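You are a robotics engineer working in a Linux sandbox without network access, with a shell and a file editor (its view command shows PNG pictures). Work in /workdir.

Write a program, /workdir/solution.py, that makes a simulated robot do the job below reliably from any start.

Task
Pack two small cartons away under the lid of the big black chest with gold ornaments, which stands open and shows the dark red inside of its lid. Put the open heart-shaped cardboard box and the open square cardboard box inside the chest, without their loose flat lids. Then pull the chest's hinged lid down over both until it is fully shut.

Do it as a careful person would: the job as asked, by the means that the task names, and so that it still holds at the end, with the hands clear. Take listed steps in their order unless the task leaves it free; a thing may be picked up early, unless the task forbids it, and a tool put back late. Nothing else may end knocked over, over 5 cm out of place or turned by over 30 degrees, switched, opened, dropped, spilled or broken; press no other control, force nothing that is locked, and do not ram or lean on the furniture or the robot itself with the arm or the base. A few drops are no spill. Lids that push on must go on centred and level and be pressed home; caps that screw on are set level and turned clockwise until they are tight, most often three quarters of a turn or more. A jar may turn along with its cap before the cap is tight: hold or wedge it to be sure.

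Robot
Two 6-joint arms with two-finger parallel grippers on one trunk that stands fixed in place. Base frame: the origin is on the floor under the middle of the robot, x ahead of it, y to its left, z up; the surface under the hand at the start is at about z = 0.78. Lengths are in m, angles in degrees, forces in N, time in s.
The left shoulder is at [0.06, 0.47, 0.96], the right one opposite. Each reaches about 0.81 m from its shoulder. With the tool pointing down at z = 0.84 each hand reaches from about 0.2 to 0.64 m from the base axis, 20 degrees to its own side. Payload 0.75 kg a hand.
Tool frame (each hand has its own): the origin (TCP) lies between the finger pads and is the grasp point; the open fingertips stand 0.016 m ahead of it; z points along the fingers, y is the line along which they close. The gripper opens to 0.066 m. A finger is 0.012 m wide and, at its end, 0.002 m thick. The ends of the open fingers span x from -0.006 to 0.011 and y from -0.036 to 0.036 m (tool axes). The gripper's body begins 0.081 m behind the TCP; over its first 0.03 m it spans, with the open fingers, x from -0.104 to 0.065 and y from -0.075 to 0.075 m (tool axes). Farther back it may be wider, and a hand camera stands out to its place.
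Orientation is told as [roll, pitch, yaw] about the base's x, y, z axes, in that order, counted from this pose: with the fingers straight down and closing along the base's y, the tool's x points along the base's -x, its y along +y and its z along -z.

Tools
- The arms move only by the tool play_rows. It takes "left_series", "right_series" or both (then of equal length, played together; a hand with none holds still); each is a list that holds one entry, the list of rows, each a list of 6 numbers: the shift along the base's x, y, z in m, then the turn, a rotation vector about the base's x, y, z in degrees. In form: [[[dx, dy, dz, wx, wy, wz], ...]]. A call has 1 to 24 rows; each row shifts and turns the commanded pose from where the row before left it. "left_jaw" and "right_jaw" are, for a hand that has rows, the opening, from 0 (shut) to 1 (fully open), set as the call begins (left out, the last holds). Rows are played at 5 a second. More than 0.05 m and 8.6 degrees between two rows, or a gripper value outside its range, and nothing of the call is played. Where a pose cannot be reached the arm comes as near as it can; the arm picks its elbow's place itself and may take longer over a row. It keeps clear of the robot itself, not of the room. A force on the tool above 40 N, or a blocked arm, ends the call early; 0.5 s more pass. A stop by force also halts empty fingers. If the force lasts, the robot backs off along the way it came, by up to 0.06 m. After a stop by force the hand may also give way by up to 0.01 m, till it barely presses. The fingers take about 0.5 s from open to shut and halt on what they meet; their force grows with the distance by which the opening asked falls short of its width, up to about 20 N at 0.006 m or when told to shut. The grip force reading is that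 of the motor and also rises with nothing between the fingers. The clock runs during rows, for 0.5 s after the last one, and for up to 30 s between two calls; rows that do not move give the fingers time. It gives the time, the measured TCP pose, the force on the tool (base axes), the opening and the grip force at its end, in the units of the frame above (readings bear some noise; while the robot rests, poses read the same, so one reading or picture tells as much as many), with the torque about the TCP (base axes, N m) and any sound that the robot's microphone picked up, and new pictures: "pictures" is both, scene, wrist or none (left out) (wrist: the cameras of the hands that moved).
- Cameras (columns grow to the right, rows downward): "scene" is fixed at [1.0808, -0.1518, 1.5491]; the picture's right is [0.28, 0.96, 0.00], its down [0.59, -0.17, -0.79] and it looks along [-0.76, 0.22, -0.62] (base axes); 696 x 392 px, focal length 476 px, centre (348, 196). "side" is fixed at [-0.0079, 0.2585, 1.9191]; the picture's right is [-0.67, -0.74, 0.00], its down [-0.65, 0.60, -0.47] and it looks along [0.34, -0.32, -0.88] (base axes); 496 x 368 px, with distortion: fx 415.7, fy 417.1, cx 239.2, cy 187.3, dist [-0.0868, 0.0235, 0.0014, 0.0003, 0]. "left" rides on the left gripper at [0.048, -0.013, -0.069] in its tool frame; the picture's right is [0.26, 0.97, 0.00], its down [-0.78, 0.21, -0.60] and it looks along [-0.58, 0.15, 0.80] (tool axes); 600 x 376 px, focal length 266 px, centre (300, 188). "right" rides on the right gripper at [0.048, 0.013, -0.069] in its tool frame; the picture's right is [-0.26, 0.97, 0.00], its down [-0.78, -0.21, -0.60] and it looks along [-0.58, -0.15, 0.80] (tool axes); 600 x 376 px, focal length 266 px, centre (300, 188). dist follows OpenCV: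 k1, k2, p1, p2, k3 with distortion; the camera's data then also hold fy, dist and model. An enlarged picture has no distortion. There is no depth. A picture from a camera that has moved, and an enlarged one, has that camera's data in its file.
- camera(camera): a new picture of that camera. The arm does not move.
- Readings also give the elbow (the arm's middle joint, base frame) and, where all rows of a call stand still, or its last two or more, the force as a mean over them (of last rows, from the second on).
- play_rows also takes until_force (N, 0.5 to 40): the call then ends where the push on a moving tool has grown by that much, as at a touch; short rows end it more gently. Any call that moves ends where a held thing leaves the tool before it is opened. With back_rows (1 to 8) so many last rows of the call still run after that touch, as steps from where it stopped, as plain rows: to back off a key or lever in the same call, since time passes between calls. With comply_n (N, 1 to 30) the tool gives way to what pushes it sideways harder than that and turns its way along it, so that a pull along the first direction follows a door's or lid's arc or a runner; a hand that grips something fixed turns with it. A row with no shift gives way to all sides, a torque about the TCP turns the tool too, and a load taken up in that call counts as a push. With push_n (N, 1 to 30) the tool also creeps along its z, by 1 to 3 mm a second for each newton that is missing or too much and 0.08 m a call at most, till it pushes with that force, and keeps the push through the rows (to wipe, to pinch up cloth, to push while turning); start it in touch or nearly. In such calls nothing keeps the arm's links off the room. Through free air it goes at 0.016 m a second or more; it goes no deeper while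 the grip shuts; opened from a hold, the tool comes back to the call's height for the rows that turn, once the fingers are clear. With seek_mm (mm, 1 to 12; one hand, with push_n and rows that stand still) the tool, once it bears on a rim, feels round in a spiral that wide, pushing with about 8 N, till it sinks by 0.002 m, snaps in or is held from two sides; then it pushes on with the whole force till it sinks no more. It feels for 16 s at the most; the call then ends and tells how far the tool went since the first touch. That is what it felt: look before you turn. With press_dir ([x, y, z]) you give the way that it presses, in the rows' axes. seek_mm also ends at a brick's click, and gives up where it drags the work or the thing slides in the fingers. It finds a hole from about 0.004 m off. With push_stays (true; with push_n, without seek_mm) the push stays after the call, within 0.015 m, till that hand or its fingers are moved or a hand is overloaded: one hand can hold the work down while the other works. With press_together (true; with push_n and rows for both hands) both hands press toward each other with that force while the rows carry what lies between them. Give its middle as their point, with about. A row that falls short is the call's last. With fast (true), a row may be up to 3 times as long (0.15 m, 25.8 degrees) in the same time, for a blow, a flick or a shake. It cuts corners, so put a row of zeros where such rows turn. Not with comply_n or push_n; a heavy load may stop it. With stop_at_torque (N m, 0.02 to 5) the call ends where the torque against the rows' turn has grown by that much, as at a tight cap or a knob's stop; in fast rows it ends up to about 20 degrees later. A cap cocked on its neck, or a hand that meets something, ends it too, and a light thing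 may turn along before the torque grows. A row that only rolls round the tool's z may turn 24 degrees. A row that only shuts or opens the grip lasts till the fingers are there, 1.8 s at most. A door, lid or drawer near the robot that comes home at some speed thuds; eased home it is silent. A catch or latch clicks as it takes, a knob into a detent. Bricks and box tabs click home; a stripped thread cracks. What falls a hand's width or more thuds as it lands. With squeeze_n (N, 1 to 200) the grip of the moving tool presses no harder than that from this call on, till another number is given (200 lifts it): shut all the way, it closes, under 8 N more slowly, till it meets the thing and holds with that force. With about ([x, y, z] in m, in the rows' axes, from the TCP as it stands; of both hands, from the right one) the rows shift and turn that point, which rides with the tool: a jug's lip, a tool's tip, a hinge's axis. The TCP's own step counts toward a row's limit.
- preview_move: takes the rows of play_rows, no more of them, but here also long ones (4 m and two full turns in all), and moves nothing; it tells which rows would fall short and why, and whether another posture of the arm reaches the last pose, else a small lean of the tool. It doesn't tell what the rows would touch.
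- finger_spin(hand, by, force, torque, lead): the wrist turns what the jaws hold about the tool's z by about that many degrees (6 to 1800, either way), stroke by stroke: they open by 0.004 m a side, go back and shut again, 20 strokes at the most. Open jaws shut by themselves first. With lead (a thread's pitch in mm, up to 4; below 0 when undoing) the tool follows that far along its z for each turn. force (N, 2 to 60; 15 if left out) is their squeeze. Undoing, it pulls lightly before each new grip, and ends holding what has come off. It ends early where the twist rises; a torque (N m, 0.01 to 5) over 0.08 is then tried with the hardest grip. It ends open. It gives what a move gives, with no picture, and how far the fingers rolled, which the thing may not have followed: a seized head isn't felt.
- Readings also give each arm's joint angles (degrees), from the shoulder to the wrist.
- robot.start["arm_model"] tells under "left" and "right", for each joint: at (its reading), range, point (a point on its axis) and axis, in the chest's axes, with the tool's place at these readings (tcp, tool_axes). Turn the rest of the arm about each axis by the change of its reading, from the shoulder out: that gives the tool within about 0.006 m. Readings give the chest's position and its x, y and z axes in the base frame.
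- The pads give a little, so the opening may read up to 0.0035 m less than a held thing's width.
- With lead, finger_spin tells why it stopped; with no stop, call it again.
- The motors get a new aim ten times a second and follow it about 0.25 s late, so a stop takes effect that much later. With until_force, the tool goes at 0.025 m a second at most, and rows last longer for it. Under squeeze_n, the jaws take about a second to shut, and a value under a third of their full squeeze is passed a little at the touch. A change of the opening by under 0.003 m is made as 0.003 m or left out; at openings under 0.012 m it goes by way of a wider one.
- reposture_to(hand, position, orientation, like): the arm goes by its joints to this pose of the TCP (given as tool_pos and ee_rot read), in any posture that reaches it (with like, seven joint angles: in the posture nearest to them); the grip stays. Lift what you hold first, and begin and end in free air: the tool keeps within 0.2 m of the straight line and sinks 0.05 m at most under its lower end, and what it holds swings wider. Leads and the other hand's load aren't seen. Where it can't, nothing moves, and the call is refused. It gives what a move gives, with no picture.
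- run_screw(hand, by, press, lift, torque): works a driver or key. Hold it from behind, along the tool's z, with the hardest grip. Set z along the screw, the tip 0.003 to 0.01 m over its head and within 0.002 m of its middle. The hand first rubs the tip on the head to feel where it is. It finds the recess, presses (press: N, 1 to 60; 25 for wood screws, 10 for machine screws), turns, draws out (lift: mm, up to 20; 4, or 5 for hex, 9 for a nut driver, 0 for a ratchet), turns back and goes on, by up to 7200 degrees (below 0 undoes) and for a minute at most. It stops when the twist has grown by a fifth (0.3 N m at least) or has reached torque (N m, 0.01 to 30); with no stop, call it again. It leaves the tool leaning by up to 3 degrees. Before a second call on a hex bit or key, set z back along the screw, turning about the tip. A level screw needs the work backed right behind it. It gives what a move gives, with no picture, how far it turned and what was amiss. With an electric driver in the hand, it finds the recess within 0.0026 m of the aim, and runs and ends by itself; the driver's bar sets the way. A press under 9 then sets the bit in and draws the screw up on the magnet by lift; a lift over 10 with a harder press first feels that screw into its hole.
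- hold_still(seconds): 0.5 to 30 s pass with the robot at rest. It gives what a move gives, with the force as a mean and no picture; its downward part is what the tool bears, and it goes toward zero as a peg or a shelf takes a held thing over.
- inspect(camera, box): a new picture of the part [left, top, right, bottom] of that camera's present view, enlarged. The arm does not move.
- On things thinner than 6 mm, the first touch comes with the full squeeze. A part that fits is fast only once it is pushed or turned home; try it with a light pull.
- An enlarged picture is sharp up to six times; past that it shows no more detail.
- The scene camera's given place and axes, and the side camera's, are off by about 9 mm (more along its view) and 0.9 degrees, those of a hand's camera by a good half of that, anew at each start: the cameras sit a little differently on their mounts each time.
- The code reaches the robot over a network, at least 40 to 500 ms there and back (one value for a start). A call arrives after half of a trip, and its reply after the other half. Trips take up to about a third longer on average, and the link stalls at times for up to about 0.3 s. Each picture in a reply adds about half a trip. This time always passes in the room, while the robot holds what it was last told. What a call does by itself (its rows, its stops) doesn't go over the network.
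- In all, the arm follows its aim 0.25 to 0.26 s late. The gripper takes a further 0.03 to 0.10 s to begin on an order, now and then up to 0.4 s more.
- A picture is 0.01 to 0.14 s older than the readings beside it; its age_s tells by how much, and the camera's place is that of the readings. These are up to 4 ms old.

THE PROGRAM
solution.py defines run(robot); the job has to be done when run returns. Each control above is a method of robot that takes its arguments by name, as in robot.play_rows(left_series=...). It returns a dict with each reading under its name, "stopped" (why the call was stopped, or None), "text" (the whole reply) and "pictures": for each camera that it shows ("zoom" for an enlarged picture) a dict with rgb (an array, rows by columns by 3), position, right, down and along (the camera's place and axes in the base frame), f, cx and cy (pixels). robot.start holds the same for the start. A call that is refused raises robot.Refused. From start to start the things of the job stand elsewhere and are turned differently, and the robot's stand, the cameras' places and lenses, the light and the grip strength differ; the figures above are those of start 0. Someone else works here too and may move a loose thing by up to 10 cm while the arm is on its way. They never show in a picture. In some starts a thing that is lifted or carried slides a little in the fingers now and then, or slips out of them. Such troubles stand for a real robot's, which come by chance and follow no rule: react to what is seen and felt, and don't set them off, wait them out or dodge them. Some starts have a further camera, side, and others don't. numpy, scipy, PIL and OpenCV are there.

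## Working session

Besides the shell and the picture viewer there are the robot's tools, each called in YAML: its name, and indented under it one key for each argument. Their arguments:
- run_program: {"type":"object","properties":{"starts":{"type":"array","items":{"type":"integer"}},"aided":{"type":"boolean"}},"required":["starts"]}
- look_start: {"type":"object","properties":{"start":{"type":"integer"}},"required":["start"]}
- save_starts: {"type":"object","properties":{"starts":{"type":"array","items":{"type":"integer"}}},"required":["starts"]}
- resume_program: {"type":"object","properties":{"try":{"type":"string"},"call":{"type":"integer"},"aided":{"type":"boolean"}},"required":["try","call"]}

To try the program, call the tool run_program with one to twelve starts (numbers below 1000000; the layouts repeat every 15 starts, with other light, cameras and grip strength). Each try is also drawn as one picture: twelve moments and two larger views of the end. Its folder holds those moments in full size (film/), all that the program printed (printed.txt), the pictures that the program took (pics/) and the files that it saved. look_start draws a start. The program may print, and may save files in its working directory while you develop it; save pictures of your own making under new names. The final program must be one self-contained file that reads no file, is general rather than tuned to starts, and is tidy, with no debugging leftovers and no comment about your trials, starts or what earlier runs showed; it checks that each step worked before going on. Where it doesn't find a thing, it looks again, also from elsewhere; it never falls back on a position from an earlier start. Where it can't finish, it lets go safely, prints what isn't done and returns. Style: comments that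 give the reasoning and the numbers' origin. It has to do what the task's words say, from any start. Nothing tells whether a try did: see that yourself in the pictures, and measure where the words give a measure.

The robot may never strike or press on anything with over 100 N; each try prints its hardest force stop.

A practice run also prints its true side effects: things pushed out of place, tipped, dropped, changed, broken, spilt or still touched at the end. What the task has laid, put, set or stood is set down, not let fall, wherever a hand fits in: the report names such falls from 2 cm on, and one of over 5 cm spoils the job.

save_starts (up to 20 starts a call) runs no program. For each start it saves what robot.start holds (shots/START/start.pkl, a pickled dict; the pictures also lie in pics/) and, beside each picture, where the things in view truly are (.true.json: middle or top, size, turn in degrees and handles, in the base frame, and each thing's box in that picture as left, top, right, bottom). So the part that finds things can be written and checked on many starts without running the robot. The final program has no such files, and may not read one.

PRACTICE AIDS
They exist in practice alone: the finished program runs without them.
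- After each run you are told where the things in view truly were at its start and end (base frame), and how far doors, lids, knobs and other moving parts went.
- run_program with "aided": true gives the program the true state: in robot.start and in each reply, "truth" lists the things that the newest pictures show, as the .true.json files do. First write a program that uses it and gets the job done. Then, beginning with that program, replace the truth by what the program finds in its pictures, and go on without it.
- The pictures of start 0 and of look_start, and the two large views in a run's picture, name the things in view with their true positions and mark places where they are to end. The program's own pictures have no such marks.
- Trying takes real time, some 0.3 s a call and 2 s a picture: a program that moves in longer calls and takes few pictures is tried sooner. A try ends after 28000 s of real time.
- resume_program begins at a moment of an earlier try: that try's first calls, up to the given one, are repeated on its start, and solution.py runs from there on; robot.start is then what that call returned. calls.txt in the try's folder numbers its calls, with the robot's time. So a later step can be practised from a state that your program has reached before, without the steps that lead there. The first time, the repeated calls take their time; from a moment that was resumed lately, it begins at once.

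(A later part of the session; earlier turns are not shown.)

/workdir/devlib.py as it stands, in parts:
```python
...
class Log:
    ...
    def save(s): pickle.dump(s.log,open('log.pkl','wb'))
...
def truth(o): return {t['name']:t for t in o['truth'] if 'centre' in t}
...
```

```bash
mkdir -p /workdir/parts && cd /workdir && cat > parts/10_models.py <<'E'
import itertools

import cv2
import numpy as np
from scipy.spatial.transform import Rotation

DEG = np.pi / 180

# ---------------------------------------------------------------------------
# Sizes, in metres. They were measured by fitting wire frames to pictures and
# are good to about a millimetre. Only shapes are known here, no places.
# ---------------------------------------------------------------------------

TABLE_Z = 0.78                    # from the robot's description

# The chest's frame lies in the middle of its footprint, x toward the hinge.
CHEST_TOP = 0.100
CHEST_FLOOR = 0.006
OPENING = (0.090, 0.095)          # half sizes in x and y
RED_LIP = (0.0974, 0.1022)        # outer edge of the red lip round the opening
GOLD_RIM = (0.106, 0.111)         # outer edge of the gold rim round the lip
OUTER_WALL = (0.0983, 0.1033)
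RIM_UNDERSIDE = 0.092
LINING_BOTTOM = 0.088             # the red lining reaches down to here

# The lid's frame lies on the hinge: -x runs to its free edge, z out of its top.
HINGE = (0.098, 0.0, 0.100)
LID_LENGTH = 0.195
LID_HALF_WIDTH = 0.101
LID_PLATE = (0.0008, 0.005)       # lower and upper face of the lid's plate
LID_HEIGHT = 0.046                # with the raised middle and its ornament
LID_OPEN = 100 * DEG

# Right half of the heart's outline from its tip to its notch, about the middle
# of the smallest circle that holds it.
HEART_HALF = np.array([
    (0, -38.9), (10, -29.0), (20, -18.1), (30, -5.9), (34.3, 1.6), (36, 9.6), (35.3, 15.6),
    (32, 21.6), (26, 26.3), (18.5, 28.1), (11, 26.4), (5, 22.1), (0, 16.6)]) / 1000

# The hand, in the tool frame.
FULL_OPENING = 0.066
TIP_Z = 0.0146                    # how far the fingertips stand ahead of the TCP
# Cross sections of a finger: z, least and greatest x, and how far its pad and
# its back lie outside the pad's tip.
FINGER = np.array([
    (TIP_Z, -0.0023, 0.0080, 0.000, 0.0015),
    (-0.015, -0.0121, 0.0141, 0.0025, 0.0145),
    (-0.035, -0.0190, 0.0190, 0.004, 0.026),
    (-0.052, -0.0270, 0.0270, 0.004, 0.030),
    (-0.073, -0.0270, 0.0270, 0.004, 0.030)])
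# Blocks that enclose the rest of it, as opposite corners: the fingers' rail,
# the camera, the housing opposite the camera, and the wrist.
HAND_BLOCKS = [
    ((-0.022, -0.076, -0.100), (0.022, 0.076, -0.073)),
    ((0.041, -0.024, -0.096), (0.065, 0.024, -0.073)),
    ((-0.115, -0.022, -0.137), (-0.050, 0.022, -0.095)),
    ((-0.042, -0.042, -0.200), (0.042, 0.042, -0.085))]
WRIST_TO_TCP = 0.200              # from the arm model, like the two links below
UPPER_ARM, FOREARM = 0.3058, 0.300
# Stretched out the links span 0.606 m. Up to 0.59 m the elbow stays bent by
# 26 degrees, so that the hand can still follow a straight line.
REACH = 0.590


# ---------------------------------------------------------------------------
# Geometry. A pose is a 4 x 4 matrix.
# ---------------------------------------------------------------------------

def frame(position=(0, 0, 0), rotation=(0, 0, 0)):
    """The pose at this position, turned by this rotation vector."""
    pose = np.eye(4)
    pose[:3, :3] = Rotation.from_rotvec(rotation).as_matrix()
    pose[:3, 3] = position
    return pose


def upright(x, y, yaw, z=TABLE_Z):
    return frame((x, y, z), (0, 0, yaw))


def raised(pose, height):
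    return frame((0, 0, height)) @ pose


def apply(pose, points):
    return np.asarray(points) @ pose[:3, :3].T + pose[:3, 3]


def inverse(pose):
    return np.linalg.inv(pose)


def rotation_of(pose):
    return Rotation.from_matrix(pose[:3, :3]).as_rotvec()


def yaw_of(pose):
    return np.arctan2(pose[1, 0], pose[0, 0])


def wrapped(angle):
    return (angle + np.pi) % (2 * np.pi) - np.pi


def nudged(pose, change):
    """The pose shifted by change[:3] and turned about its own origin by change[3:]."""
    moved = frame(rotation=change[3:]) @ pose
    moved[:3, 3] = pose[:3, 3] + change[:3]
    return moved


def difference(target, pose):
    """The change that nudges pose onto target."""
    return np.r_[target[:3, 3] - pose[:3, 3], rotation_of(target @ inverse(pose))]


FINGERS_DOWN = np.diag([-1.0, 1.0, -1.0, 1.0])


def tool_pose(x, y, z, lean_x=0.0, lean_y=0.0, yaw=0.0):
    """The tool pointing down, first turned by yaw and then leant about a level axis."""
    return frame((x, y, z), (lean_x, lean_y, 0)) @ frame(rotation=(0, 0, yaw)) @ FINGERS_DOWN


def lid_frame(chest, angle):
    return chest @ frame(HINGE, (0, angle, 0))


def rectangle(half, z):
    return np.array([(-half[0], -half[1], z), (-half[0], half[1], z),
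                     (half[0], half[1], z), (half[0], -half[1], z)])


def block_surface(low, high, step=0.011):
    """Points that cover the faces of a block."""
    axes = [np.linspace(a, b, int(np.ceil((b - a) / step)) + 1) for a, b in zip(low, high)]
    points = np.array(list(itertools.product(*axes)))
    return points[np.isclose(points, low).any(1) | np.isclose(points, high).any(1)]


def finger_points(opening, depths):
    """The corners of one finger's cross sections at these values of z."""
    z, x0, x1, pad, back = (np.interp(-np.asarray(depths), -FINGER[:, 0], c) for c in FINGER.T)
    return np.concatenate([np.c_[x, opening / 2 + y, z] for x in (x0, x1) for y in (pad, back)])


HAND_BODY = np.concatenate([block_surface(low, high, 0.016) for low, high in HAND_BLOCKS])


def hand_points(opening):
    finger = finger_points(opening, np.linspace(TIP_Z, FINGER[-1, 0], 12))
    return np.concatenate([finger, finger * (1, -1, 1), HAND_BODY])


def chest_blocks(chest, lid_angle):
    """The chest as blocks (pose, one corner, the opposite corner): four walls and the lid."""
    (ox, oy), (gx, gy) = OPENING, GOLD_RIM
    walls = [((-gx, -gy), (-ox, gy)), ((ox, -gy), (gx, gy)),
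             ((-gx, -gy), (gx, -oy)), ((-gx, oy), (gx, gy))]
    blocks = [(chest, (*low, 0), (*high, CHEST_TOP)) for low, high in walls]
    return blocks + [(lid_frame(chest, lid_angle), (-LID_LENGTH, -LID_HALF_WIDTH, 0),
                      (0, LID_HALF_WIDTH, LID_HEIGHT))]


def clearance(points, blocks):
    """The least distance from the points to the blocks, below zero where they overlap."""
    least = np.inf
    for pose, low, high in blocks:
        local = (points - pose[:3, 3]) @ pose[:3, :3]
        beyond = np.maximum(local - high, low - local)
        outside = np.sqrt((np.maximum(beyond, 0) ** 2).sum(-1))
        least = min(least, (outside + np.minimum(beyond.max(-1), 0)).min())
    return least


E
cat > parts/40_arm0.py <<'E'
class Arm0:
    def __init__(self, robot, name):
        self.robot, self.name = robot, name
        model = robot.start["arm_model"][name]
        self.shoulder = np.array(robot.start["chest position"]) + model["point"][1]
        self.note(robot.start)
        self.command = self.reading.copy()
        self.jaw = 1.0

    def note(self, reply):
        pose = np.eye(4)
        pose[:3, :3] = Rotation.from_euler("xyz", reply[self.name + "_ee_rot"], degrees=True).as_matrix()
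        pose[:3, 3] = reply[self.name + "_tool_pos"]
        self.reading = pose @ FINGERS_DOWN
        self.opening = reply[self.name + "_gripper_width"]

    def stance(self, pose):
        along = pose[:3, 2]
        axis = np.cross((0, 0, -1), along)
        lean = axis * np.arccos(np.clip(-along[2], -1, 1)) / max(np.linalg.norm(axis), 1e-9)
        yaw = yaw_of(frame(rotation=-lean) @ pose @ FINGERS_DOWN)
        out = pose[:3, 3] - WRIST_TO_TCP * along - self.shoulder
        heading = np.arctan2(out[1], out[0])
        return np.r_[pose[:3, 3], lean[:2], heading + wrapped(yaw - heading)]

    def joints(self, pose):
        along = pose[:3, 2]
        out = pose[:3, 3] - WRIST_TO_TCP * along - self.shoulder
        span = np.linalg.norm(out)
        level = np.r_[out[:2], 0] / np.linalg.norm(out[:2])
        cosine = (span ** 2 + FOREARM ** 2 - UPPER_ARM ** 2) / (2 * span * FOREARM)
        droop = np.arccos(np.clip(cosine, -1, 1)) - np.arcsin(out[2] / span)
        forearm = level * np.cos(droop) - np.array([0, 0, np.sin(droop)])
        hinge = np.cross(forearm, along)
        bend = np.arccos(np.clip(forearm @ along, -1, 1))
        roll = np.arctan2(np.cross(hinge, pose[:3, 1]) @ along, hinge @ pose[:3, 1])
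        return span, bend, roll

    def reaches(self, pose):
        span, bend, roll = self.joints(pose)
        return 0.25 < span < REACH and 15*DEG < bend < 121 * DEG and abs(roll) < 160 * DEG

    def route(self, start, end, step=0.03, swing=6 * DEG):
        a, b = self.stance(start), self.stance(end)
        d = b - a
        count = int(np.ceil(max(1e-6, np.linalg.norm(d[:3]) / step, (np.linalg.norm(d[3:5])+abs(d[5])) / swing)))
        return [tool_pose(*(a + d * (k + 1) / count)) for k in range(count)]

    def go(self, pose, pictures=False, **k):
        rows = []
        for p in self.route(self.command, pose):
            d = difference(p, self.command); self.command = p
            rows.append([float(v) for v in np.r_[d[:3], d[3:] / DEG]])
        rows += [[0.0] * 6] * 2
        while rows:
            kk = dict(k)
            if len(rows) <= 24 and pictures: kk['pictures'] = 'wrist'
            o = self.robot.play_rows(**{self.name + "_series": [rows[:24]]}, **kk); rows = rows[24:]
            self.note(o)
            if o['stopped']:
                print('stopped', o['stopped']); self.command = self.reading.copy(); break
        return o
E
cat parts/10_models.py parts/40_arm0.py > core0.py
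cat > solution.py <<'E'
import sys; sys.path.insert(0,'/workdir')
from core0 import *
from devlib import Log, truth
def run(robot):
    L=Log(robot); T=truth(robot.start)
    try:
        c=T['black chest']['centre']; chest=upright(c[0],c[1],0); B=chest_blocks(chest,LID_OPEN)
        A={h:Arm0(L,h) for h in('left','right')}; H=hand_points(0.066)
        rim=apply(chest,np.concatenate([np.linspace(a,b,6) for a,b in zip(rectangle(RED_LIP,.1),np.roll(rectangle(RED_LIP,.1),1,0))]))
        rng=np.random.default_rng(int(c[0]*1000+c[1]*100))
        for h,s in(('left',1),('right',-1)): A[h].go(tool_pose(0.3,s*0.5,1.12))
        for h,s in(('left',1),('right',-1)):
            a=A[h]; p=robot.start['pictures'][h]
            cam=np.eye(4); cam[:3,:3]=np.array([p['right'],p['down'],p['along']]).T; cam[:3,3]=p['position']
            mount=inverse(Arm0(L,h).reading)@cam
            n=0
            while n<28:
                P=tool_pose(rng.uniform(.22,.55),s*rng.uniform(-0.05,.36),rng.uniform(.93,1.12),*rng.normal(0,.2,2),rng.uniform(-3,3))
                if not a.reaches(P): continue
                X=apply(inverse(P@mount),rim); uv=X[:,:2]/X[:,2:]*266+[300,188]
                vis=(X[:,2]>0)&(uv[:,0]>0)&(uv[:,0]<600)&(uv[:,1]>0)&(uv[:,1]<376)&((uv[:,1]<140)|(abs(uv[:,0]-300)<90))
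                if vis.mean()<0.7: continue
                R=a.route(a.command,P)
                if not all(a.reaches(q) for q in R) or min(clearance(apply(q,H),B) for q in R)<0.03: continue
                o=a.go(P,True); n+=1
                if n<4: print(np.round(np.array(a.joints(a.reading))/[1,DEG,DEG],3),o[h+'_joint angles'])
            a.go(tool_pose(0.25,s*0.2,1.1)); a.go(tool_pose(0.3,s*0.5,1.12))
    finally: L.save()
E
```

```text
(no output)
```

run_program:
  starts: [3,8]
  aided: true

```text
start 3: the program ran to its end; ended at 277 s after 70 calls; force stops 0; side effects: none; picture: runs/008_start3/film.png
truly, at the start (base frame, m): heart box middle [0.41, 0.207, 0.794], turned 176.0 degrees; black chest top [0.42, 0.0, 0.786], turned -90.0 degrees; square box middle [0.401, -0.259, 0.797], turned -33.0 degrees; black chest lid middle [0.558, 0.0, 0.973], turned to 100.0 degrees (shut 0.0, open 100.0); black chest middle [0.42, 0.0, 0.83], turned -90.0 degrees
truly, at the end (base frame, m): heart box middle [0.41, 0.207, 0.794], turned 176.0 degrees; black chest top [0.42, 0.0, 0.786], turned -90.0 degrees; square box middle [0.401, -0.259, 0.797], turned -33.0 degrees; black chest lid middle [0.558, 0.0, 0.973], turned to 100.0 degrees (shut 0.0, open 100.0); blank film middle [0.365, -0.61, 0.78], its own corners [[0.47, -0.462, 0.78], [0.26, -0.462, 0.78], [0.26, -0.759, 0.78], [0.47, -0.759, 0.78]], 100% lying open; power key middle [0.55, -0.633, 0.831], slid to -0.0 (shut 0.0, open 0.002); palette middle [0.55, 0.495, 0.786], turned -88.0 degrees; jar lid middle [0.55, 0.645, 0.787], turned -90.0 degrees; ink pad middle [0.54, 0.325, 0.787], turned -90.0 degrees
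truly, parts that move: black chest lid turns from 0 (shut) to 100 (open) degrees: 100 at the start, 100 to 100 on the way, 100 at the end; power key slides from 0 (shut) to 2 (open) mm: -0 at the start, -0 to -0 on the way, -0 at the end; plant spray bottle trigger turns from 0 (shut) to 20 (open) degrees: -0 at the start, -0 to -0 on the way, -0 at the end; printer tray slides from 0 (shut) to 348 (open) mm: 0 at the start, 0 to 0 on the way, 0 at the end; print key slides from 0 (shut) to 2 (open) mm: -0 at the start, -0 to -0 on the way, -0 at the end
[ 0.282 60.45  46.359] [25.9, -21.1, 0.0, 135.7, 11.2, 60.5, -46.3]
[  0.581 107.067  25.417] [60.7, 40.2, 0.0, 43.8, -4.5, 107.1, -25.5]
[  0.585 103.967  21.621] [56.7, 36.5, 0.0, 41.1, -6.7, 104.1, -21.7]
[  0.565 103.593 -98.554] [54.7, 22.6, 0.0, 53.6, -19.8, 103.6, -98.6]
[  0.448  67.438 -47.521] [51.3, 5.9, 0.0, 95.9, 11.6, 67.5, -47.5]
[  0.57   93.685 -95.885] [60.9, 24.9, 0.0, 50.9, -17.7, 93.7, -95.9]

start 8: the program ran to its end; ended at 273 s after 70 calls; force stops 0; side effects: none; picture: runs/008_start8/film.png
truly, at the start (base frame, m): heart box middle [0.366, 0.23, 0.794], turned -176.0 degrees; black chest top [0.42, 0.0, 0.786], turned -90.0 degrees; square box middle [0.435, -0.188, 0.797], turned -134.0 degrees; black chest lid middle [0.558, 0.0, 0.973], turned to 100.0 degrees (shut 0.0, open 100.0); black chest middle [0.42, 0.0, 0.83], turned -90.0 degrees
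truly, at the end (base frame, m): heart box middle [0.366, 0.23, 0.794], turned -176.0 degrees; black chest top [0.42, 0.0, 0.786], turned -90.0 degrees; square box middle [0.435, -0.188, 0.797], turned -134.0 degrees; black chest lid middle [0.558, 0.0, 0.973], turned to 100.0 degrees (shut 0.0, open 100.0); blank film middle [0.365, -0.61, 0.78], its own corners [[0.47, -0.462, 0.78], [0.26, -0.462, 0.78], [0.26, -0.758, 0.78], [0.47, -0.759, 0.78]], 100% lying open; power key middle [0.55, -0.632, 0.831], slid to -0.0 (shut 0.0, open 0.002); palette middle [0.55, 0.495, 0.786], turned -87.0 degrees; jar lid middle [0.55, 0.645, 0.787], turned -90.0 degrees; ink pad middle [0.54, 0.325, 0.787], turned -90.0 degrees
truly, parts that move: black chest lid turns from 0 (shut) to 100 (open) degrees: 100 at the start, 100 to 100 on the way, 100 at the end; power key slides from 0 (shut) to 2 (open) mm: -0 at the start, -0 to -0 on the way, -0 at the end; plant spray bottle trigger turns from 0 (shut) to 20 (open) degrees: -0 at the start, -0 to -0 on the way, -0 at the end; printer tray slides from 0 (shut) to 348 (open) mm: 0 at the start, 0 to 0 on the way, 0 at the end
[ 0.281 60.486 45.943] [25.9, -21.2, 0.0, 135.8, 11.5, 60.5, -46.1]
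[  0.583 107.557  25.138] [61.0, 40.5, 0.0, 43.0, -4.3, 107.5, -25.2]
[  0.587 104.33   21.846] [56.8, 36.9, 0.0, 40.0, -6.8, 104.4, -21.9]
[  0.566 104.023 -98.705] [54.8, 22.8, 0.0, 53.1, -20.1, 104.0, -98.7]
[  0.449  67.813 -47.442] [51.3, 5.9, 0.0, 95.6, 11.8, 67.8, -47.5]
[  0.573  94.748 -96.352] [60.8, 25.6, 0.0, 49.3, -17.6, 94.8, -96.4]
```

```bash
cd /workdir && cat > parts/20_shapes.py <<'E'
# ---------------------------------------------------------------------------
# Wire frames: the edges that a thing shows and the faces that hide edges.
# ---------------------------------------------------------------------------

def pieces(corners, length, closed=False):
    """A polyline cut into pieces of about this length, as an array (piece, end, xyz)."""
    corners = np.asarray(corners, float)
    ends = np.roll(corners, -1, 0) if closed else corners[1:]
    cut = []
    for a, b in zip(corners, ends):
        line = np.linspace(a, b, max(1, round(np.linalg.norm(b - a) / length)) + 1)
        cut += zip(line[:-1], line[1:])
    return np.array(cut)


def band(ring_a, ring_b):
    """The triangles that join two closed rings of equally many corners."""
    next_a, next_b = np.roll(ring_a, -1, 0), np.roll(ring_b, -1, 0)
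    return np.r_[np.stack([ring_a, next_a, ring_b], 1), np.stack([next_a, next_b, ring_b], 1)]


def fan(ring):
    """The triangles that fill a ring."""
    return np.stack([ring, np.roll(ring, -1, 0), np.broadcast_to(ring.mean(0), ring.shape)], 1)


def in_sight(points, eye, faces):
    """Which points no triangle hides from the eye (the Moeller-Trumbore ray test)."""
    if len(faces) == 0:
        return np.ones(len(points), bool)
    rays = points - eye
    side_a, side_b, offset = faces[:, 1] - faces[:, 0], faces[:, 2] - faces[:, 0], eye - faces[:, 0]
    normal = np.cross(side_a, side_b)
    slope = -rays @ normal.T + 1e-18
    u = rays @ np.cross(side_b, offset).T / slope
    v = rays @ np.cross(offset, side_a).T / slope
    way = (offset * normal).sum(1) / slope
    # A face that lies within half a millimetre of a point is the point's own.
    before = way < 1 - 0.0005 / np.linalg.norm(rays, axis=1, keepdims=True)
    return ~((u >= 0) & (v >= 0) & (u + v <= 1) & (way > 0) & before).any(1)


class Shape:
    """Edges and faces of a thing. Its key edges show in any light, the others only help."""

    def __init__(self, key_edges, other_edges, faces):
        key_edges = np.concatenate(key_edges)
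        self.edges = np.concatenate([key_edges, *other_edges])
        self.key = np.arange(len(self.edges)) < len(key_edges)
        self.faces = np.concatenate(faces)


def lid_shape():
    def ring(inset, z):
        half = (LID_LENGTH / 2 - inset, LID_HALF_WIDTH - inset)
        return rectangle(half, z) - (LID_LENGTH / 2, 0, 0)

    under, over = (ring(0, z) for z in LID_PLATE)
    # The side along the hinge is left out: it does not move with the lid.
    edges = [pieces(np.roll(r, 1, 0), 0.025) for r in (under, over)]
    return Shape(edges, [], [fan(under), fan(over), band(under, over)])


def chest_shape(lid_angle=None):
    """The chest's body, with its lid if the lid's angle is known."""
    opening, lip, rim = (rectangle(half, CHEST_TOP) for half in (OPENING, RED_LIP, GOLD_RIM))
    underside, foot = rectangle(GOLD_RIM, RIM_UNDERSIDE), rectangle(OUTER_WALL, 0)
    key = [pieces(opening, 0.025, True)] + [pieces(np.roll(r, 1, 0), 0.025) for r in (lip, rim)]
    others = [pieces(r, 0.025, True) for r in (underside, foot, rectangle(OPENING, LINING_BOTTOM))]
    faces = [band(opening, rim), band(rim, underside), band(rectangle(OUTER_WALL, CHEST_TOP), foot),
             band(opening, rectangle(OPENING, 0))]
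    if lid_angle is not None:
        lid, hinge = lid_shape(), lid_frame(np.eye(4), lid_angle)
        others.append(apply(hinge, lid.edges))
        faces.append(apply(hinge, lid.faces))
    return Shape(key, others, faces)


def inset(outline, by):
    """A counter-clockwise outline moved inward by this much."""
    ahead = np.roll(outline, -1, 0) - outline
    inward = ahead[:, ::-1] * (-1, 1) / np.linalg.norm(ahead, axis=1, keepdims=True)
    before = np.roll(inward, 1, 0)
    return outline + by * (inward + before) / (1 + (inward * before).sum(1, keepdims=True))


def carton_shape(outline, height, wall, creases):
    """An open carton. creases are the corners of its outline that show as upright edges."""
    def ring(line, z):
        return np.c_[line, np.full(len(line), z)]

    inner = inset(outline, wall)
    top, top_in, foot, floor = ring(outline, height), ring(inner, height), ring(outline, 0), ring(inner, wall)
    others = [pieces(r, 0.012, True) for r in (foot, floor)]
    others += [pieces([a[k], b[k]], 0.012) for k in creases for a, b in ((top, foot), (top_in, floor))]
    faces = [band(top, top_in), band(top, foot), band(top_in, floor), fan(floor), fan(foot)]
    return Shape([pieces(r, 0.012, True) for r in (top, top_in)], others, faces)


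SQUARE_OUTLINE = np.array([(-1, -1), (1, -1), (1, 1), (-1, 1)]) * 0.036
HEART_OUTLINE = np.r_[HEART_HALF, HEART_HALF[-2:0:-1] * (-1, 1)]


E
cat > parts/30_vision.py <<'E'
# ---------------------------------------------------------------------------
# Pictures
# ---------------------------------------------------------------------------

class View:
    """A hand camera's picture, with the hand's pose as read and the fingers' opening."""

    def __init__(self, picture, reading, opening):
        self.reading, self.opening = reading, opening
        self.focal = picture["f"]
        self.centre = np.array([picture["cx"], picture["cy"]]) - 0.5
        # In logarithms an edge is as strong in shadow as in light. The 12 grey
        # levels that are added keep the grain of the darkest parts down.
        self.image = cv2.GaussianBlur(np.log(picture["rgb"].astype(np.float32) + 12), (0, 0), 0.7)
        self.free = np.ones(self.image.shape[:2], np.float32)

    def pixels(self, camera, points):
        local = (points - camera[:3, 3]) @ camera[:3, :3]
        return local[..., :2] / np.maximum(local[..., 2:], 0.005) * self.focal + self.centre

    def hide_fingers(self, mount):
        """Marks the part of the picture that the fingers cover, with 4 pixels to spare."""
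        covered = np.zeros(self.free.shape, np.uint8)
        for side, depths in itertools.product((1, -1), zip(FINGER[:-1, 0], FINGER[1:, 0])):
            corners = self.pixels(mount, finger_points(self.opening, depths) * (1, side, 1))
            cv2.fillConvexPoly(covered, cv2.convexHull(corners.round().astype(np.int32)), 1)
        self.free = 1 - cv2.dilate(covered, np.ones((9, 9))).astype(np.float32)


def sample(image, pixels):
    """The image at these pixels, zero outside it."""
    flat = pixels.reshape(len(pixels), -1, 2).astype(np.float32)
    values = cv2.remap(image, flat, None, cv2.INTER_LINEAR, borderMode=cv2.BORDER_CONSTANT)
    return values.reshape(pixels.shape[:-1] + image.shape[2:])


def edges_beside(view, ends, span):
    """Looks for edges that run alongside pieces of line, up to span pixels to either side.

    Gives each piece's normal, the offsets and weights (0 to 1) of the edges
    found along it, and whether the piece itself lies in the free picture.
    Colour is averaged along a piece first, so grain and specks count little.
    """
    run = ends[:, 1] - ends[:, 0]
    normal = run[:, ::-1] * (-1, 1) / (np.linalg.norm(run, axis=1, keepdims=True) + 1e-9)
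    steps = np.arange(-span - 2, span + 3)
    along = np.linspace(0.1, 0.9, 8)
    pixels = (ends[:, None, None, 0] + along[:, None] * run[:, None, None]
              + steps[:, None, None] * normal[:, None, None])
    profile = sample(view.image, pixels).mean(2)
    free = sample(view.free, pixels).min(2) > 0.99
    slope = np.linalg.norm(profile[:, 2:] - profile[:, :-2], axis=2) / 2 * (free[:, 2:] & free[:, :-2])
    left, middle, right = slope[:, :-2], slope[:, 1:-1], slope[:, 2:]
    peak = (middle > left) & (middle >= right) & (left > 0) & (right > 0)
    offset = steps[2:-2] + peak * 0.5 * (right - left) / np.maximum(2 * middle - left - right, 1e-6)
    # A slope of 0.08 a pixel, some three times the table's pattern, counts half.
    weight = peak * middle ** 2 / (middle ** 2 + 0.08 ** 2)
    return normal, offset, weight, free[:, span:span + 5].all(1)


def align(views, project, spread, span):
    """Finds the parameters that lay a wire frame on the edges in the pictures.

    project(view, parameters) gives the pieces' ends in pixels. The parameters
    are expected round zero with the standard deviations in spread. Nearby
    edges run in parallel, so a random search first picks the right ones out
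    of all within span pixels; least squares then give the fractions of a pixel.
    Returns the parameters and, for each piece, how well an edge bears it out
    (0 to 1, not a number where it is out of sight).
    """
    spread = np.asarray(spread, float)
    basis = np.diag(spread)[spread > 0]
    size = len(basis)

    def linearised(guess, span):
        parts = []
        for view in views:
            ends = project(view, guess @ basis)
            normal, offset, weight, seen = edges_beside(view, ends, span)
            moves = [project(view, guess @ basis + 1e-3 * b) - ends for b in basis]
            jacobian = np.stack([(m.mean(1) * normal).sum(1) / 1e-3 for m in moves], 1)
            parts.append((jacobian, offset, weight, seen))
        return [np.concatenate(p) for p in zip(*parts)]

    def searched(guess, span, scatter, width):
        jacobian, offset, weight, _ = linearised(guess, span)
        grid = np.arange(-span, span + 0.1, 0.5)
        table = np.zeros((len(offset), len(grid) + 2), np.float32)
        for o, w in zip(offset.T, weight.T):
            table[:, 1:-1] = np.maximum(table[:, 1:-1], w[:, None] * np.exp(-0.5 * ((grid - o[:, None]) / width) ** 2))
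        rows = np.arange(len(table))
        trials = np.r_[np.zeros((1, size)), random.normal(size=(12000, size)) * scatter]
        for shrink in 0.3 * 0.6 ** np.arange(5):
            columns = np.clip(((trials @ jacobian.T + span) * 2 + 1.5).astype(int), 0, len(grid) + 1)
            score = table[rows, columns].sum(1) - 0.5 * ((guess + trials) ** 2).sum(1)
            best = trials[np.argsort(-score)[:40]]
            trials = np.r_[best, best.repeat(60, 0) + random.normal(size=(2400, size)) * scatter * shrink]
        return guess + best[0]

    random = np.random.default_rng(0)
    guess = searched(np.zeros(size), span, 1.0, 2.0)
    guess = searched(guess, 10, 0.25, 1.2)
    for width in (1.5, 1.2, 1.0, 1.0):
        jacobian, offset, weight, seen = linearised(guess, 4)
        weight = weight * np.exp(-0.5 * (offset / width) ** 2)
        miss, support = offset[np.arange(len(offset)), weight.argmax(1)], weight.max(1)
        weighted = jacobian.T * support / 0.7 ** 2      # an edge is good to 0.7 pixels
        guess = guess + np.linalg.solve(weighted @ jacobian + np.eye(size), weighted @ miss - guess)
    return guess @ basis, np.where(seen, support, np.nan)


def finger_edges(opening):
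    """The outlines of the fingers' last 30 mm as the hand's own camera sees them."""
    tip, root = (finger_points(opening - 0.0008, [z]) for z in FINGER[:2, 0])
    # Corner 0 is the pad's far edge, 2 its near edge and 3 the back's near edge.
    outline = pieces([root[0], tip[0], tip[2], root[3]], 0.005)
    return np.r_[outline, outline * (1, -1, 1)]


E
cat > build.py <<'E'
import sys
parts=['10_models','20_shapes','30_vision']+sys.argv[1:]
open('core0.py','w').write(''.join(open(f'parts/{p}.py').read() for p in parts))
E
python build.py 40_arm0
cat > tools/dv.py <<'E'
import sys,pickle,time; sys.path.insert(0,'/workdir')
import numpy as np, cv2
from devlib import truth
def base(rgb,scale=1.5,gamma=0.6):
    im=(255*(rgb[...,::-1]/255)**gamma).astype(np.uint8); return cv2.resize(im,None,fx=scale,fy=scale,interpolation=cv2.INTER_CUBIC)
def lines(im,ends,sup=None,scale=1.5,col=(0,255,0)):
    for k,(a,b) in enumerate(ends):
        if np.abs(np.r_[a,b]).max()>3000: continue
        c=col
        if sup is not None:
            if np.isnan(sup[k]): continue
            c=col if sup[k]>0.3 else (255,0,255)
        a,b=a+0.2*(b-a),a+0.8*(b-a)
        cv2.line(im,tuple((((a+.5)*scale-.5)*16).astype(int)),tuple((((b+.5)*scale-.5)*16).astype(int)),c,1,cv2.LINE_AA,4)
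    return im
def outline(im,free):
    m=cv2.resize((free<0.5).astype(np.uint8),im.shape[1::-1],interpolation=cv2.INTER_NEAREST)
    cv2.drawContours(im,cv2.findContours(m,cv2.RETR_LIST,cv2.CHAIN_APPROX_SIMPLE)[0],-1,(255,255,0),1); return im
def sheet(ims,cols,path='/workdir/out/m1.png'):
    H=max(i.shape[0] for i in ims);W=max(i.shape[1] for i in ims); rows=(len(ims)+cols-1)//cols
    M=np.zeros((rows*H,cols*W,3),np.uint8)
    for k,i in enumerate(ims): M[k//cols*H:k//cols*H+i.shape[0],k%cols*W:k%cols*W+i.shape[1]]=i
    cv2.imwrite(path,M)
def label(im,t): cv2.putText(im,str(t),(3,14),0,0.5,(0,255,255),1); return im
E
cat > tools/errmodel.py <<'E'
from dv import *
from core0 import *
def reading(o,h):
    T=np.eye(4); T[:3,:3]=Rotation.from_euler('xyz',o[h+'_ee_rot'],degrees=True).as_matrix(); T[:3,3]=o[h+'_tool_pos']; return T@FINGERS_DOWN
def campose(p):
    T=np.eye(4); u,_,vt=np.linalg.svd(np.array([p['right'],p['down'],p['along']]).T); T[:3,:3]=u@vt; T[:3,3]=p['position']; return T
S=chest_shape(LID_OPEN); out={}; ims=[]
for run in sys.argv[1:]:
    L=pickle.load(open(f'runs/{run}/log.pkl','rb')); T=truth(L[0][2]); c=T['black chest']['centre']; chest=upright(c[0],c[1],0)
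    for h in('left','right'):
        O=[o for n,k,o in L if h in o.get('pictures',{})]
        V=[View(o['pictures'][h],reading(o,h),o[h+'_gripper_width']) for o in O]
        M=[inverse(v.reading)@campose(o['pictures'][h]) for v,o in zip(V,O)]
        m0=M[0]; D=np.array([difference(m,m0) for m in M]); print(run,h,'mount jitter',np.round(D.std(0)*1000,2),'mean',np.round(m0[:3,3]+D[:,:3].mean(0),4))
        m0=nudged(m0,D.mean(0))
        t=time.time()
        for sub in (V[:1],V[1:2],V[2:3],V[:3],V[:10]):
            x,sup=align(sub,lambda v,x:v.pixels(nudged(m0,x),finger_edges(v.opening)),[.004]*3+[.005]*3,40)
            print('  mount',np.round(x[:3]*1000,1),np.round(x[3:]/DEG,2),round(np.nanmean(sup),2))
        mount=nudged(m0,x); res=[]
        for v,o in zip(V[1:],O[1:]):
            v.hide_fingers(mount)
            E=apply(chest,S.edges); vis=in_sight(E.mean(1),(v.reading@mount)[:3,3],apply(chest,S.faces)); E=E[vis]
            f=lambda v,x:v.pixels(nudged(v.reading,x)@mount,E)
            x,sup=align([v],f,[.006]*3+[.04]*3,40)
            res.append((v.reading,np.array(o[h+'_joint angles']),x,np.nanmean(sup[S.key[vis]]),np.isfinite(sup).sum(),o[h+'_contact_force']))
            if len(res) in(3,9) : ims.append(label(outline(lines(base(o['pictures'][h]['rgb'],1),f(v,x),sup,1),v.free),(run,h,round(res[-1][3],2))))
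        out[run,h]=res; X=np.array([r[2] for r in res]); print('  time',round(time.time()-t,1),'sup',np.round(np.sort([r[3] for r in res])[[0,1,2,14,-1]],2),'mean',np.round(X[:,:3].mean(0)*1000,1),np.round(X[:,3:].mean(0)/DEG,1),'sd',np.round(X[:,:3].std(0)*1000,1),np.round(X[:,3:].std(0)/DEG,1))
    out[run]=L[0][2]['arm_model']
pickle.dump(out,open('out/err.pkl','wb')); sheet(ims[:6],3)
E
rm -f out/m1.png; cd /workdir; python tools/errmodel.py 008_start3 008_start8
```

```text
008_start3 left mount jitter [0.38 0.23 0.16 0.76 0.79 0.47] mean [ 0.0477 -0.0131 -0.0699]
  mount [ 1.2  4.9 -7.3] [ 0.17 -0.31 -0.32] 0.82
  mount [ 1.3  5.1 -7.2] [ 0.22 -0.39 -0.27] 0.88
  mount [ 1.4  5.1 -7.1] [ 0.17 -0.44 -0.27] 0.9
  mount [ 1.7  5.2 -7. ] [ 0.29 -0.7  -0.27] 0.89
  mount [ 2.2  5.4 -6.7] [ 0.41 -1.04 -0.19] 0.86
  time 2.2 sup [0.71 0.73 0.74 0.81 0.93] mean [ 2.1  3.3 -0.6] [2.9 0.  0.9] sd [1.5 1.3 1.3] [0.6 0.8 0.6]
008_start3 right mount jitter [0.68 0.7  0.31 0.57 0.59 0.58] mean [ 0.0484  0.0133 -0.0697]
  mount [ 2.1  0.4 -1.6] [-0.24 -0.23  0.56] 0.87
  mount [ 2.3 -0.1 -1.7] [-0.12 -0.33  0.24] 0.92
  mount [ 2.2 -0.  -1.9] [-0.18 -0.25  0.21] 0.67
  mount [ 2.5  0.2 -1.5] [-0.17 -0.55  0.4 ] 0.79
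  mount [ 2.8  0.4 -1.1] [-0.07 -0.86  0.5 ] 0.8
  time 2.0 sup [0.65 0.69 0.72 0.76 0.86] mean [ 0.7  1.  -0.9] [-1.2 -0.8 -0.3] sd [2.5 1.4 1.7] [0.7 0.5 0.3]
008_start8 left mount jitter [0.31 0.23 0.17 0.59 0.69 0.54] mean [ 0.0476 -0.0131 -0.0699]
  mount [2.9 1.7 1.5] [ 0.18 -0.12 -0.43] 0.86
  mount [2.7 2.1 1.7] [ 0.22 -0.02 -0.26] 0.93
  mount [2.7 2.1 1.5] [ 0.17  0.03 -0.21] 0.93
  mount [2.8 2.  1.6] [ 0.22 -0.08 -0.31] 0.89
  mount [2.7 1.9 1.7] [ 0.19 -0.03 -0.3 ] 0.86
  time 2.0 sup [0.61 0.72 0.72 0.81 0.89] mean [-2.1 -2.1  0.9] [-1.5  0.6 -4.4] sd [3.2 2.2 2.7] [1.  1.4 0.5]
008_start8 right mount jitter [0.61 0.69 0.22 0.65 0.69 0.42] mean [ 0.0484  0.0132 -0.0697]
  mount [ 2.7 -0.7  6.9] [-0.13 -0.1   0.33] 0.76
  mount [ 2.8 -1.3  6.4] [-0.07 -0.09  0.02] 0.91
  mount [ 2.9 -1.3  6.5] [-0.06 -0.2  -0.03] 0.79
  mount [ 2.9 -1.1  6.8] [-0.08 -0.28  0.12] 0.75
  mount [ 3.2 -0.8  7.2] [-0.   -0.61  0.25] 0.76
  time 2.1 sup [0.64 0.65 0.65 0.76 0.83] mean [ 0.9 -6.   0.2] [-1.2  1.7 -0.4] sd [1.4 1.4 1.8] [0.5 0.5 0.7]
```

View /workdir/out/m1.png

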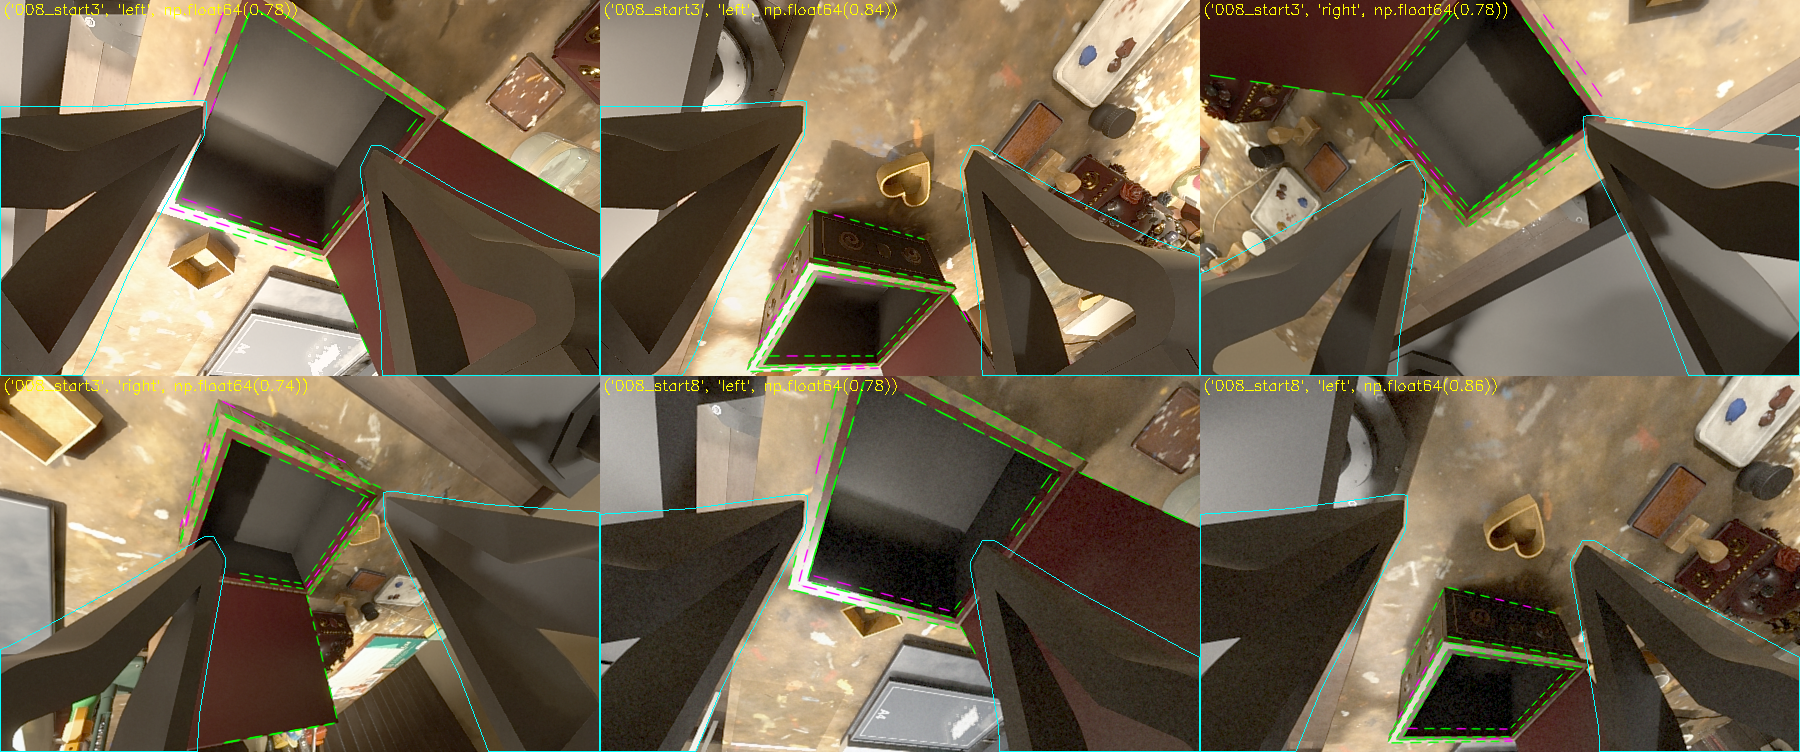

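```bash
cd /workdir; cat > tools/errreg.py <<'E'
from dv import *
from core0 import *
D=pickle.load(open('out/err.pkl','rb'))
def axes(m,q):
    P=np.array(m['point'])+[0,0,.96]; A=np.array(m['axis']); T=np.eye(4); out=[]
    for k in range(7):
        if k==2: continue
        out.append((apply(T,P[k]),T[:3,:3]@A[k]))
        T=T@frame(P[k],A[k]*(q[k]-m['at'][k])*DEG)@frame(-P[k])
    return out
for key,res in D.items():
    if isinstance(key,str): continue
    m=D[key[0]][key[1]]; X=np.array([r[2] for r in res]); W=np.r_[[1/.0015]*3,[1/(.4*DEG)]*3]
    def design(r,kind):
        T=r[0]; cols=[]
        if 'b' in kind: cols+=list(np.eye(6))
        if 'p' in kind: cols+=list(np.eye(6)[:3])
        if 't' in kind: cols+=[np.r_[0,0,0,T[:3,k]] for k in range(3)]
        if 'j' in kind: cols+=[np.r_[np.cross(a,T[:3,3]-p),a] for p,a in axes(m,r[1])]
        return np.array(cols).T
    for kind in('b','pt','bt','j','pj'):
        A=np.concatenate([design(r,kind)*W[:,None] for r in res]); y=(X*W).ravel()
        c=np.linalg.lstsq(A,y,rcond=None)[0]; e=(y-A@c).reshape(-1,6)/W
        print(key,kind,np.round(np.sqrt((e[:,:3]**2).mean(0))*1000,1),np.round(np.sqrt((e[:,3:]**2).mean(0))/DEG,2),np.round(c[-6:]/DEG,1) if kind in('j','bt') else '')
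E
python tools/errreg.py
```

```text
('008_start3', 'left') b [1.5 1.3 1.3] [0.58 0.79 0.57] 
('008_start3', 'left') pt [1.5 1.3 1.3] [1.34 1.32 0.5 ] 
('008_start3', 'left') bt [1.5 1.3 1.3] [0.31 0.51 0.5 ] [ 2.6 -0.5 -1.8  0.3  0.4 -2.8]
('008_start3', 'left') j [1.5 1.5 2.1] [0.38 0.64 0.16] [ 0.4  1.1 -1.6 -2.   2.4  1.5]
('008_start3', 'left') pj [1.3 1.3 1.6] [0.34 0.61 0.11] 
('008_start3', 'right') b [2.5 1.4 1.7] [0.66 0.49 0.27] 
('008_start3', 'right') pt [2.5 1.4 1.7] [0.69 0.83 0.3 ] 
('008_start3', 'right') bt [2.5 1.4 1.7] [0.33 0.35 0.22] [-1.  -1.2  1.  -0.3  0.6  1.5]
('008_start3', 'right') j [2.5 0.8 1.7] [0.44 0.42 0.16] [ 0.7  0.5 -0.5 -1.5  0.2  1. ]
('008_start3', 'right') pj [2.5 0.7 1.7] [0.44 0.41 0.16] 
('008_start8', 'left') b [3.2 2.2 2.7] [0.99 1.43 0.53] 
('008_start8', 'left') pt [3.2 2.2 2.7] [1.3  1.76 0.51] 
('008_start8', 'left') bt [3.2 2.2 2.7] [0.47 0.82 0.56] [-2.6  1.3  0.6 -1.   1.4  5.1]
('008_start8', 'left') j [2.9 2.4 2.4] [0.38 1.29 0.23] [-0.4 -0.3  0.4  1.8 -0.6 -4.8]
('008_start8', 'left') pj [2.8 2.  2.4] [0.39 1.29 0.23] 
('008_start8', 'right') b [1.4 1.4 1.8] [0.49 0.46 0.66] 
('008_start8', 'right') pt [1.4 1.4 1.8] [0.99 0.97 0.39] 
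('008_start8', 'right') bt [1.4 1.4 1.8] [0.43 0.35 0.51] [-0.7  1.6 -0.4 -0.   0.8  0. ]
('008_start8', 'right') j [2.1 1.1 1.5] [0.45 0.53 0.24] [-0.8  0.6 -0.9  0.3  2.4 -0.2]
('008_start8', 'right') pj [1.6 0.9 1.2] [0.43 0.46 0.18] 
```

```bash
cd /workdir; python - <<'E'
import re
s=open('parts/10_models.py').read()
s=s.replace("(TIP_Z, -0.0023, 0.0080, 0.000, 0.0015),","(TIP_Z, -0.0023, 0.0080, 0.0, 0.0),").replace("(-0.015, -0.0121, 0.0141, 0.0025, 0.0145),","(-0.015, -0.0121, 0.0140, 0.0025, 0.0129),")
open('parts/10_models.py','w').write(s)
E
python build.py 40_arm0
cat > solution.py <<'E'
import sys; sys.path.insert(0,'/workdir')
from core0 import *
from devlib import Log, truth
def both(L,A,P,pictures=True,**k):
    R={h:A[h].route(A[h].command,P[h]) for h in P}; n=max(map(len,R.values())); S={}
    for h in P:
        rows=[]
        for p in R[h]:
            d=difference(p,A[h].command); A[h].command=p; rows.append([float(v) for v in np.r_[d[:3],d[3:]/DEG]])
        S[h]=rows+[[0.]*6]*(n+1-len(rows))
    for i in range(0,n+1,24):
        o=L.play_rows(**{h+'_series':[S[h][i:i+24]] for h in P},**k,**({'pictures':'wrist'} if pictures and i+24>n else {}))
        if o['stopped']: print(o['stopped'])
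def run(robot):
    L=Log(robot); T=truth(robot.start)
    try:
        A={h:Arm0(L,h) for h in('left','right')}; sd={'left':1,'right':-1}
        for (x,y,z,lean,yaw,j) in((.22,.18,1.18,18,15,0),(.28,.14,1.10,5,30,1),(.30,.25,1.08,10,0,1),(.36,.25,1.08,10,0,0)):
            both(L,A,{h:tool_pose(x,s*y,z,0,-lean*DEG,-s*yaw*DEG) for h,s in sd.items()},left_jaw=j,right_jaw=j)
        if 'heart box' in T and 'square box' in T:
            rng=np.random.default_rng(int(T['heart box']['yaw'])+500)
            Y={h:-s*rng.uniform(-20,60)*DEG for h,s in sd.items()}
            for z in(.93,):
                P={}
                for h,n in(('left','heart box'),('right','square box')):
                    c=T[n]['centre']; P[h]=tool_pose(c[0]-0.01,c[1]+sd[h]*0.03,z,0,0,Y[h])
                both(L,A,P,left_jaw=0.6,right_jaw=0.6)
    finally: L.save()
E
```

```text
(no output)
```

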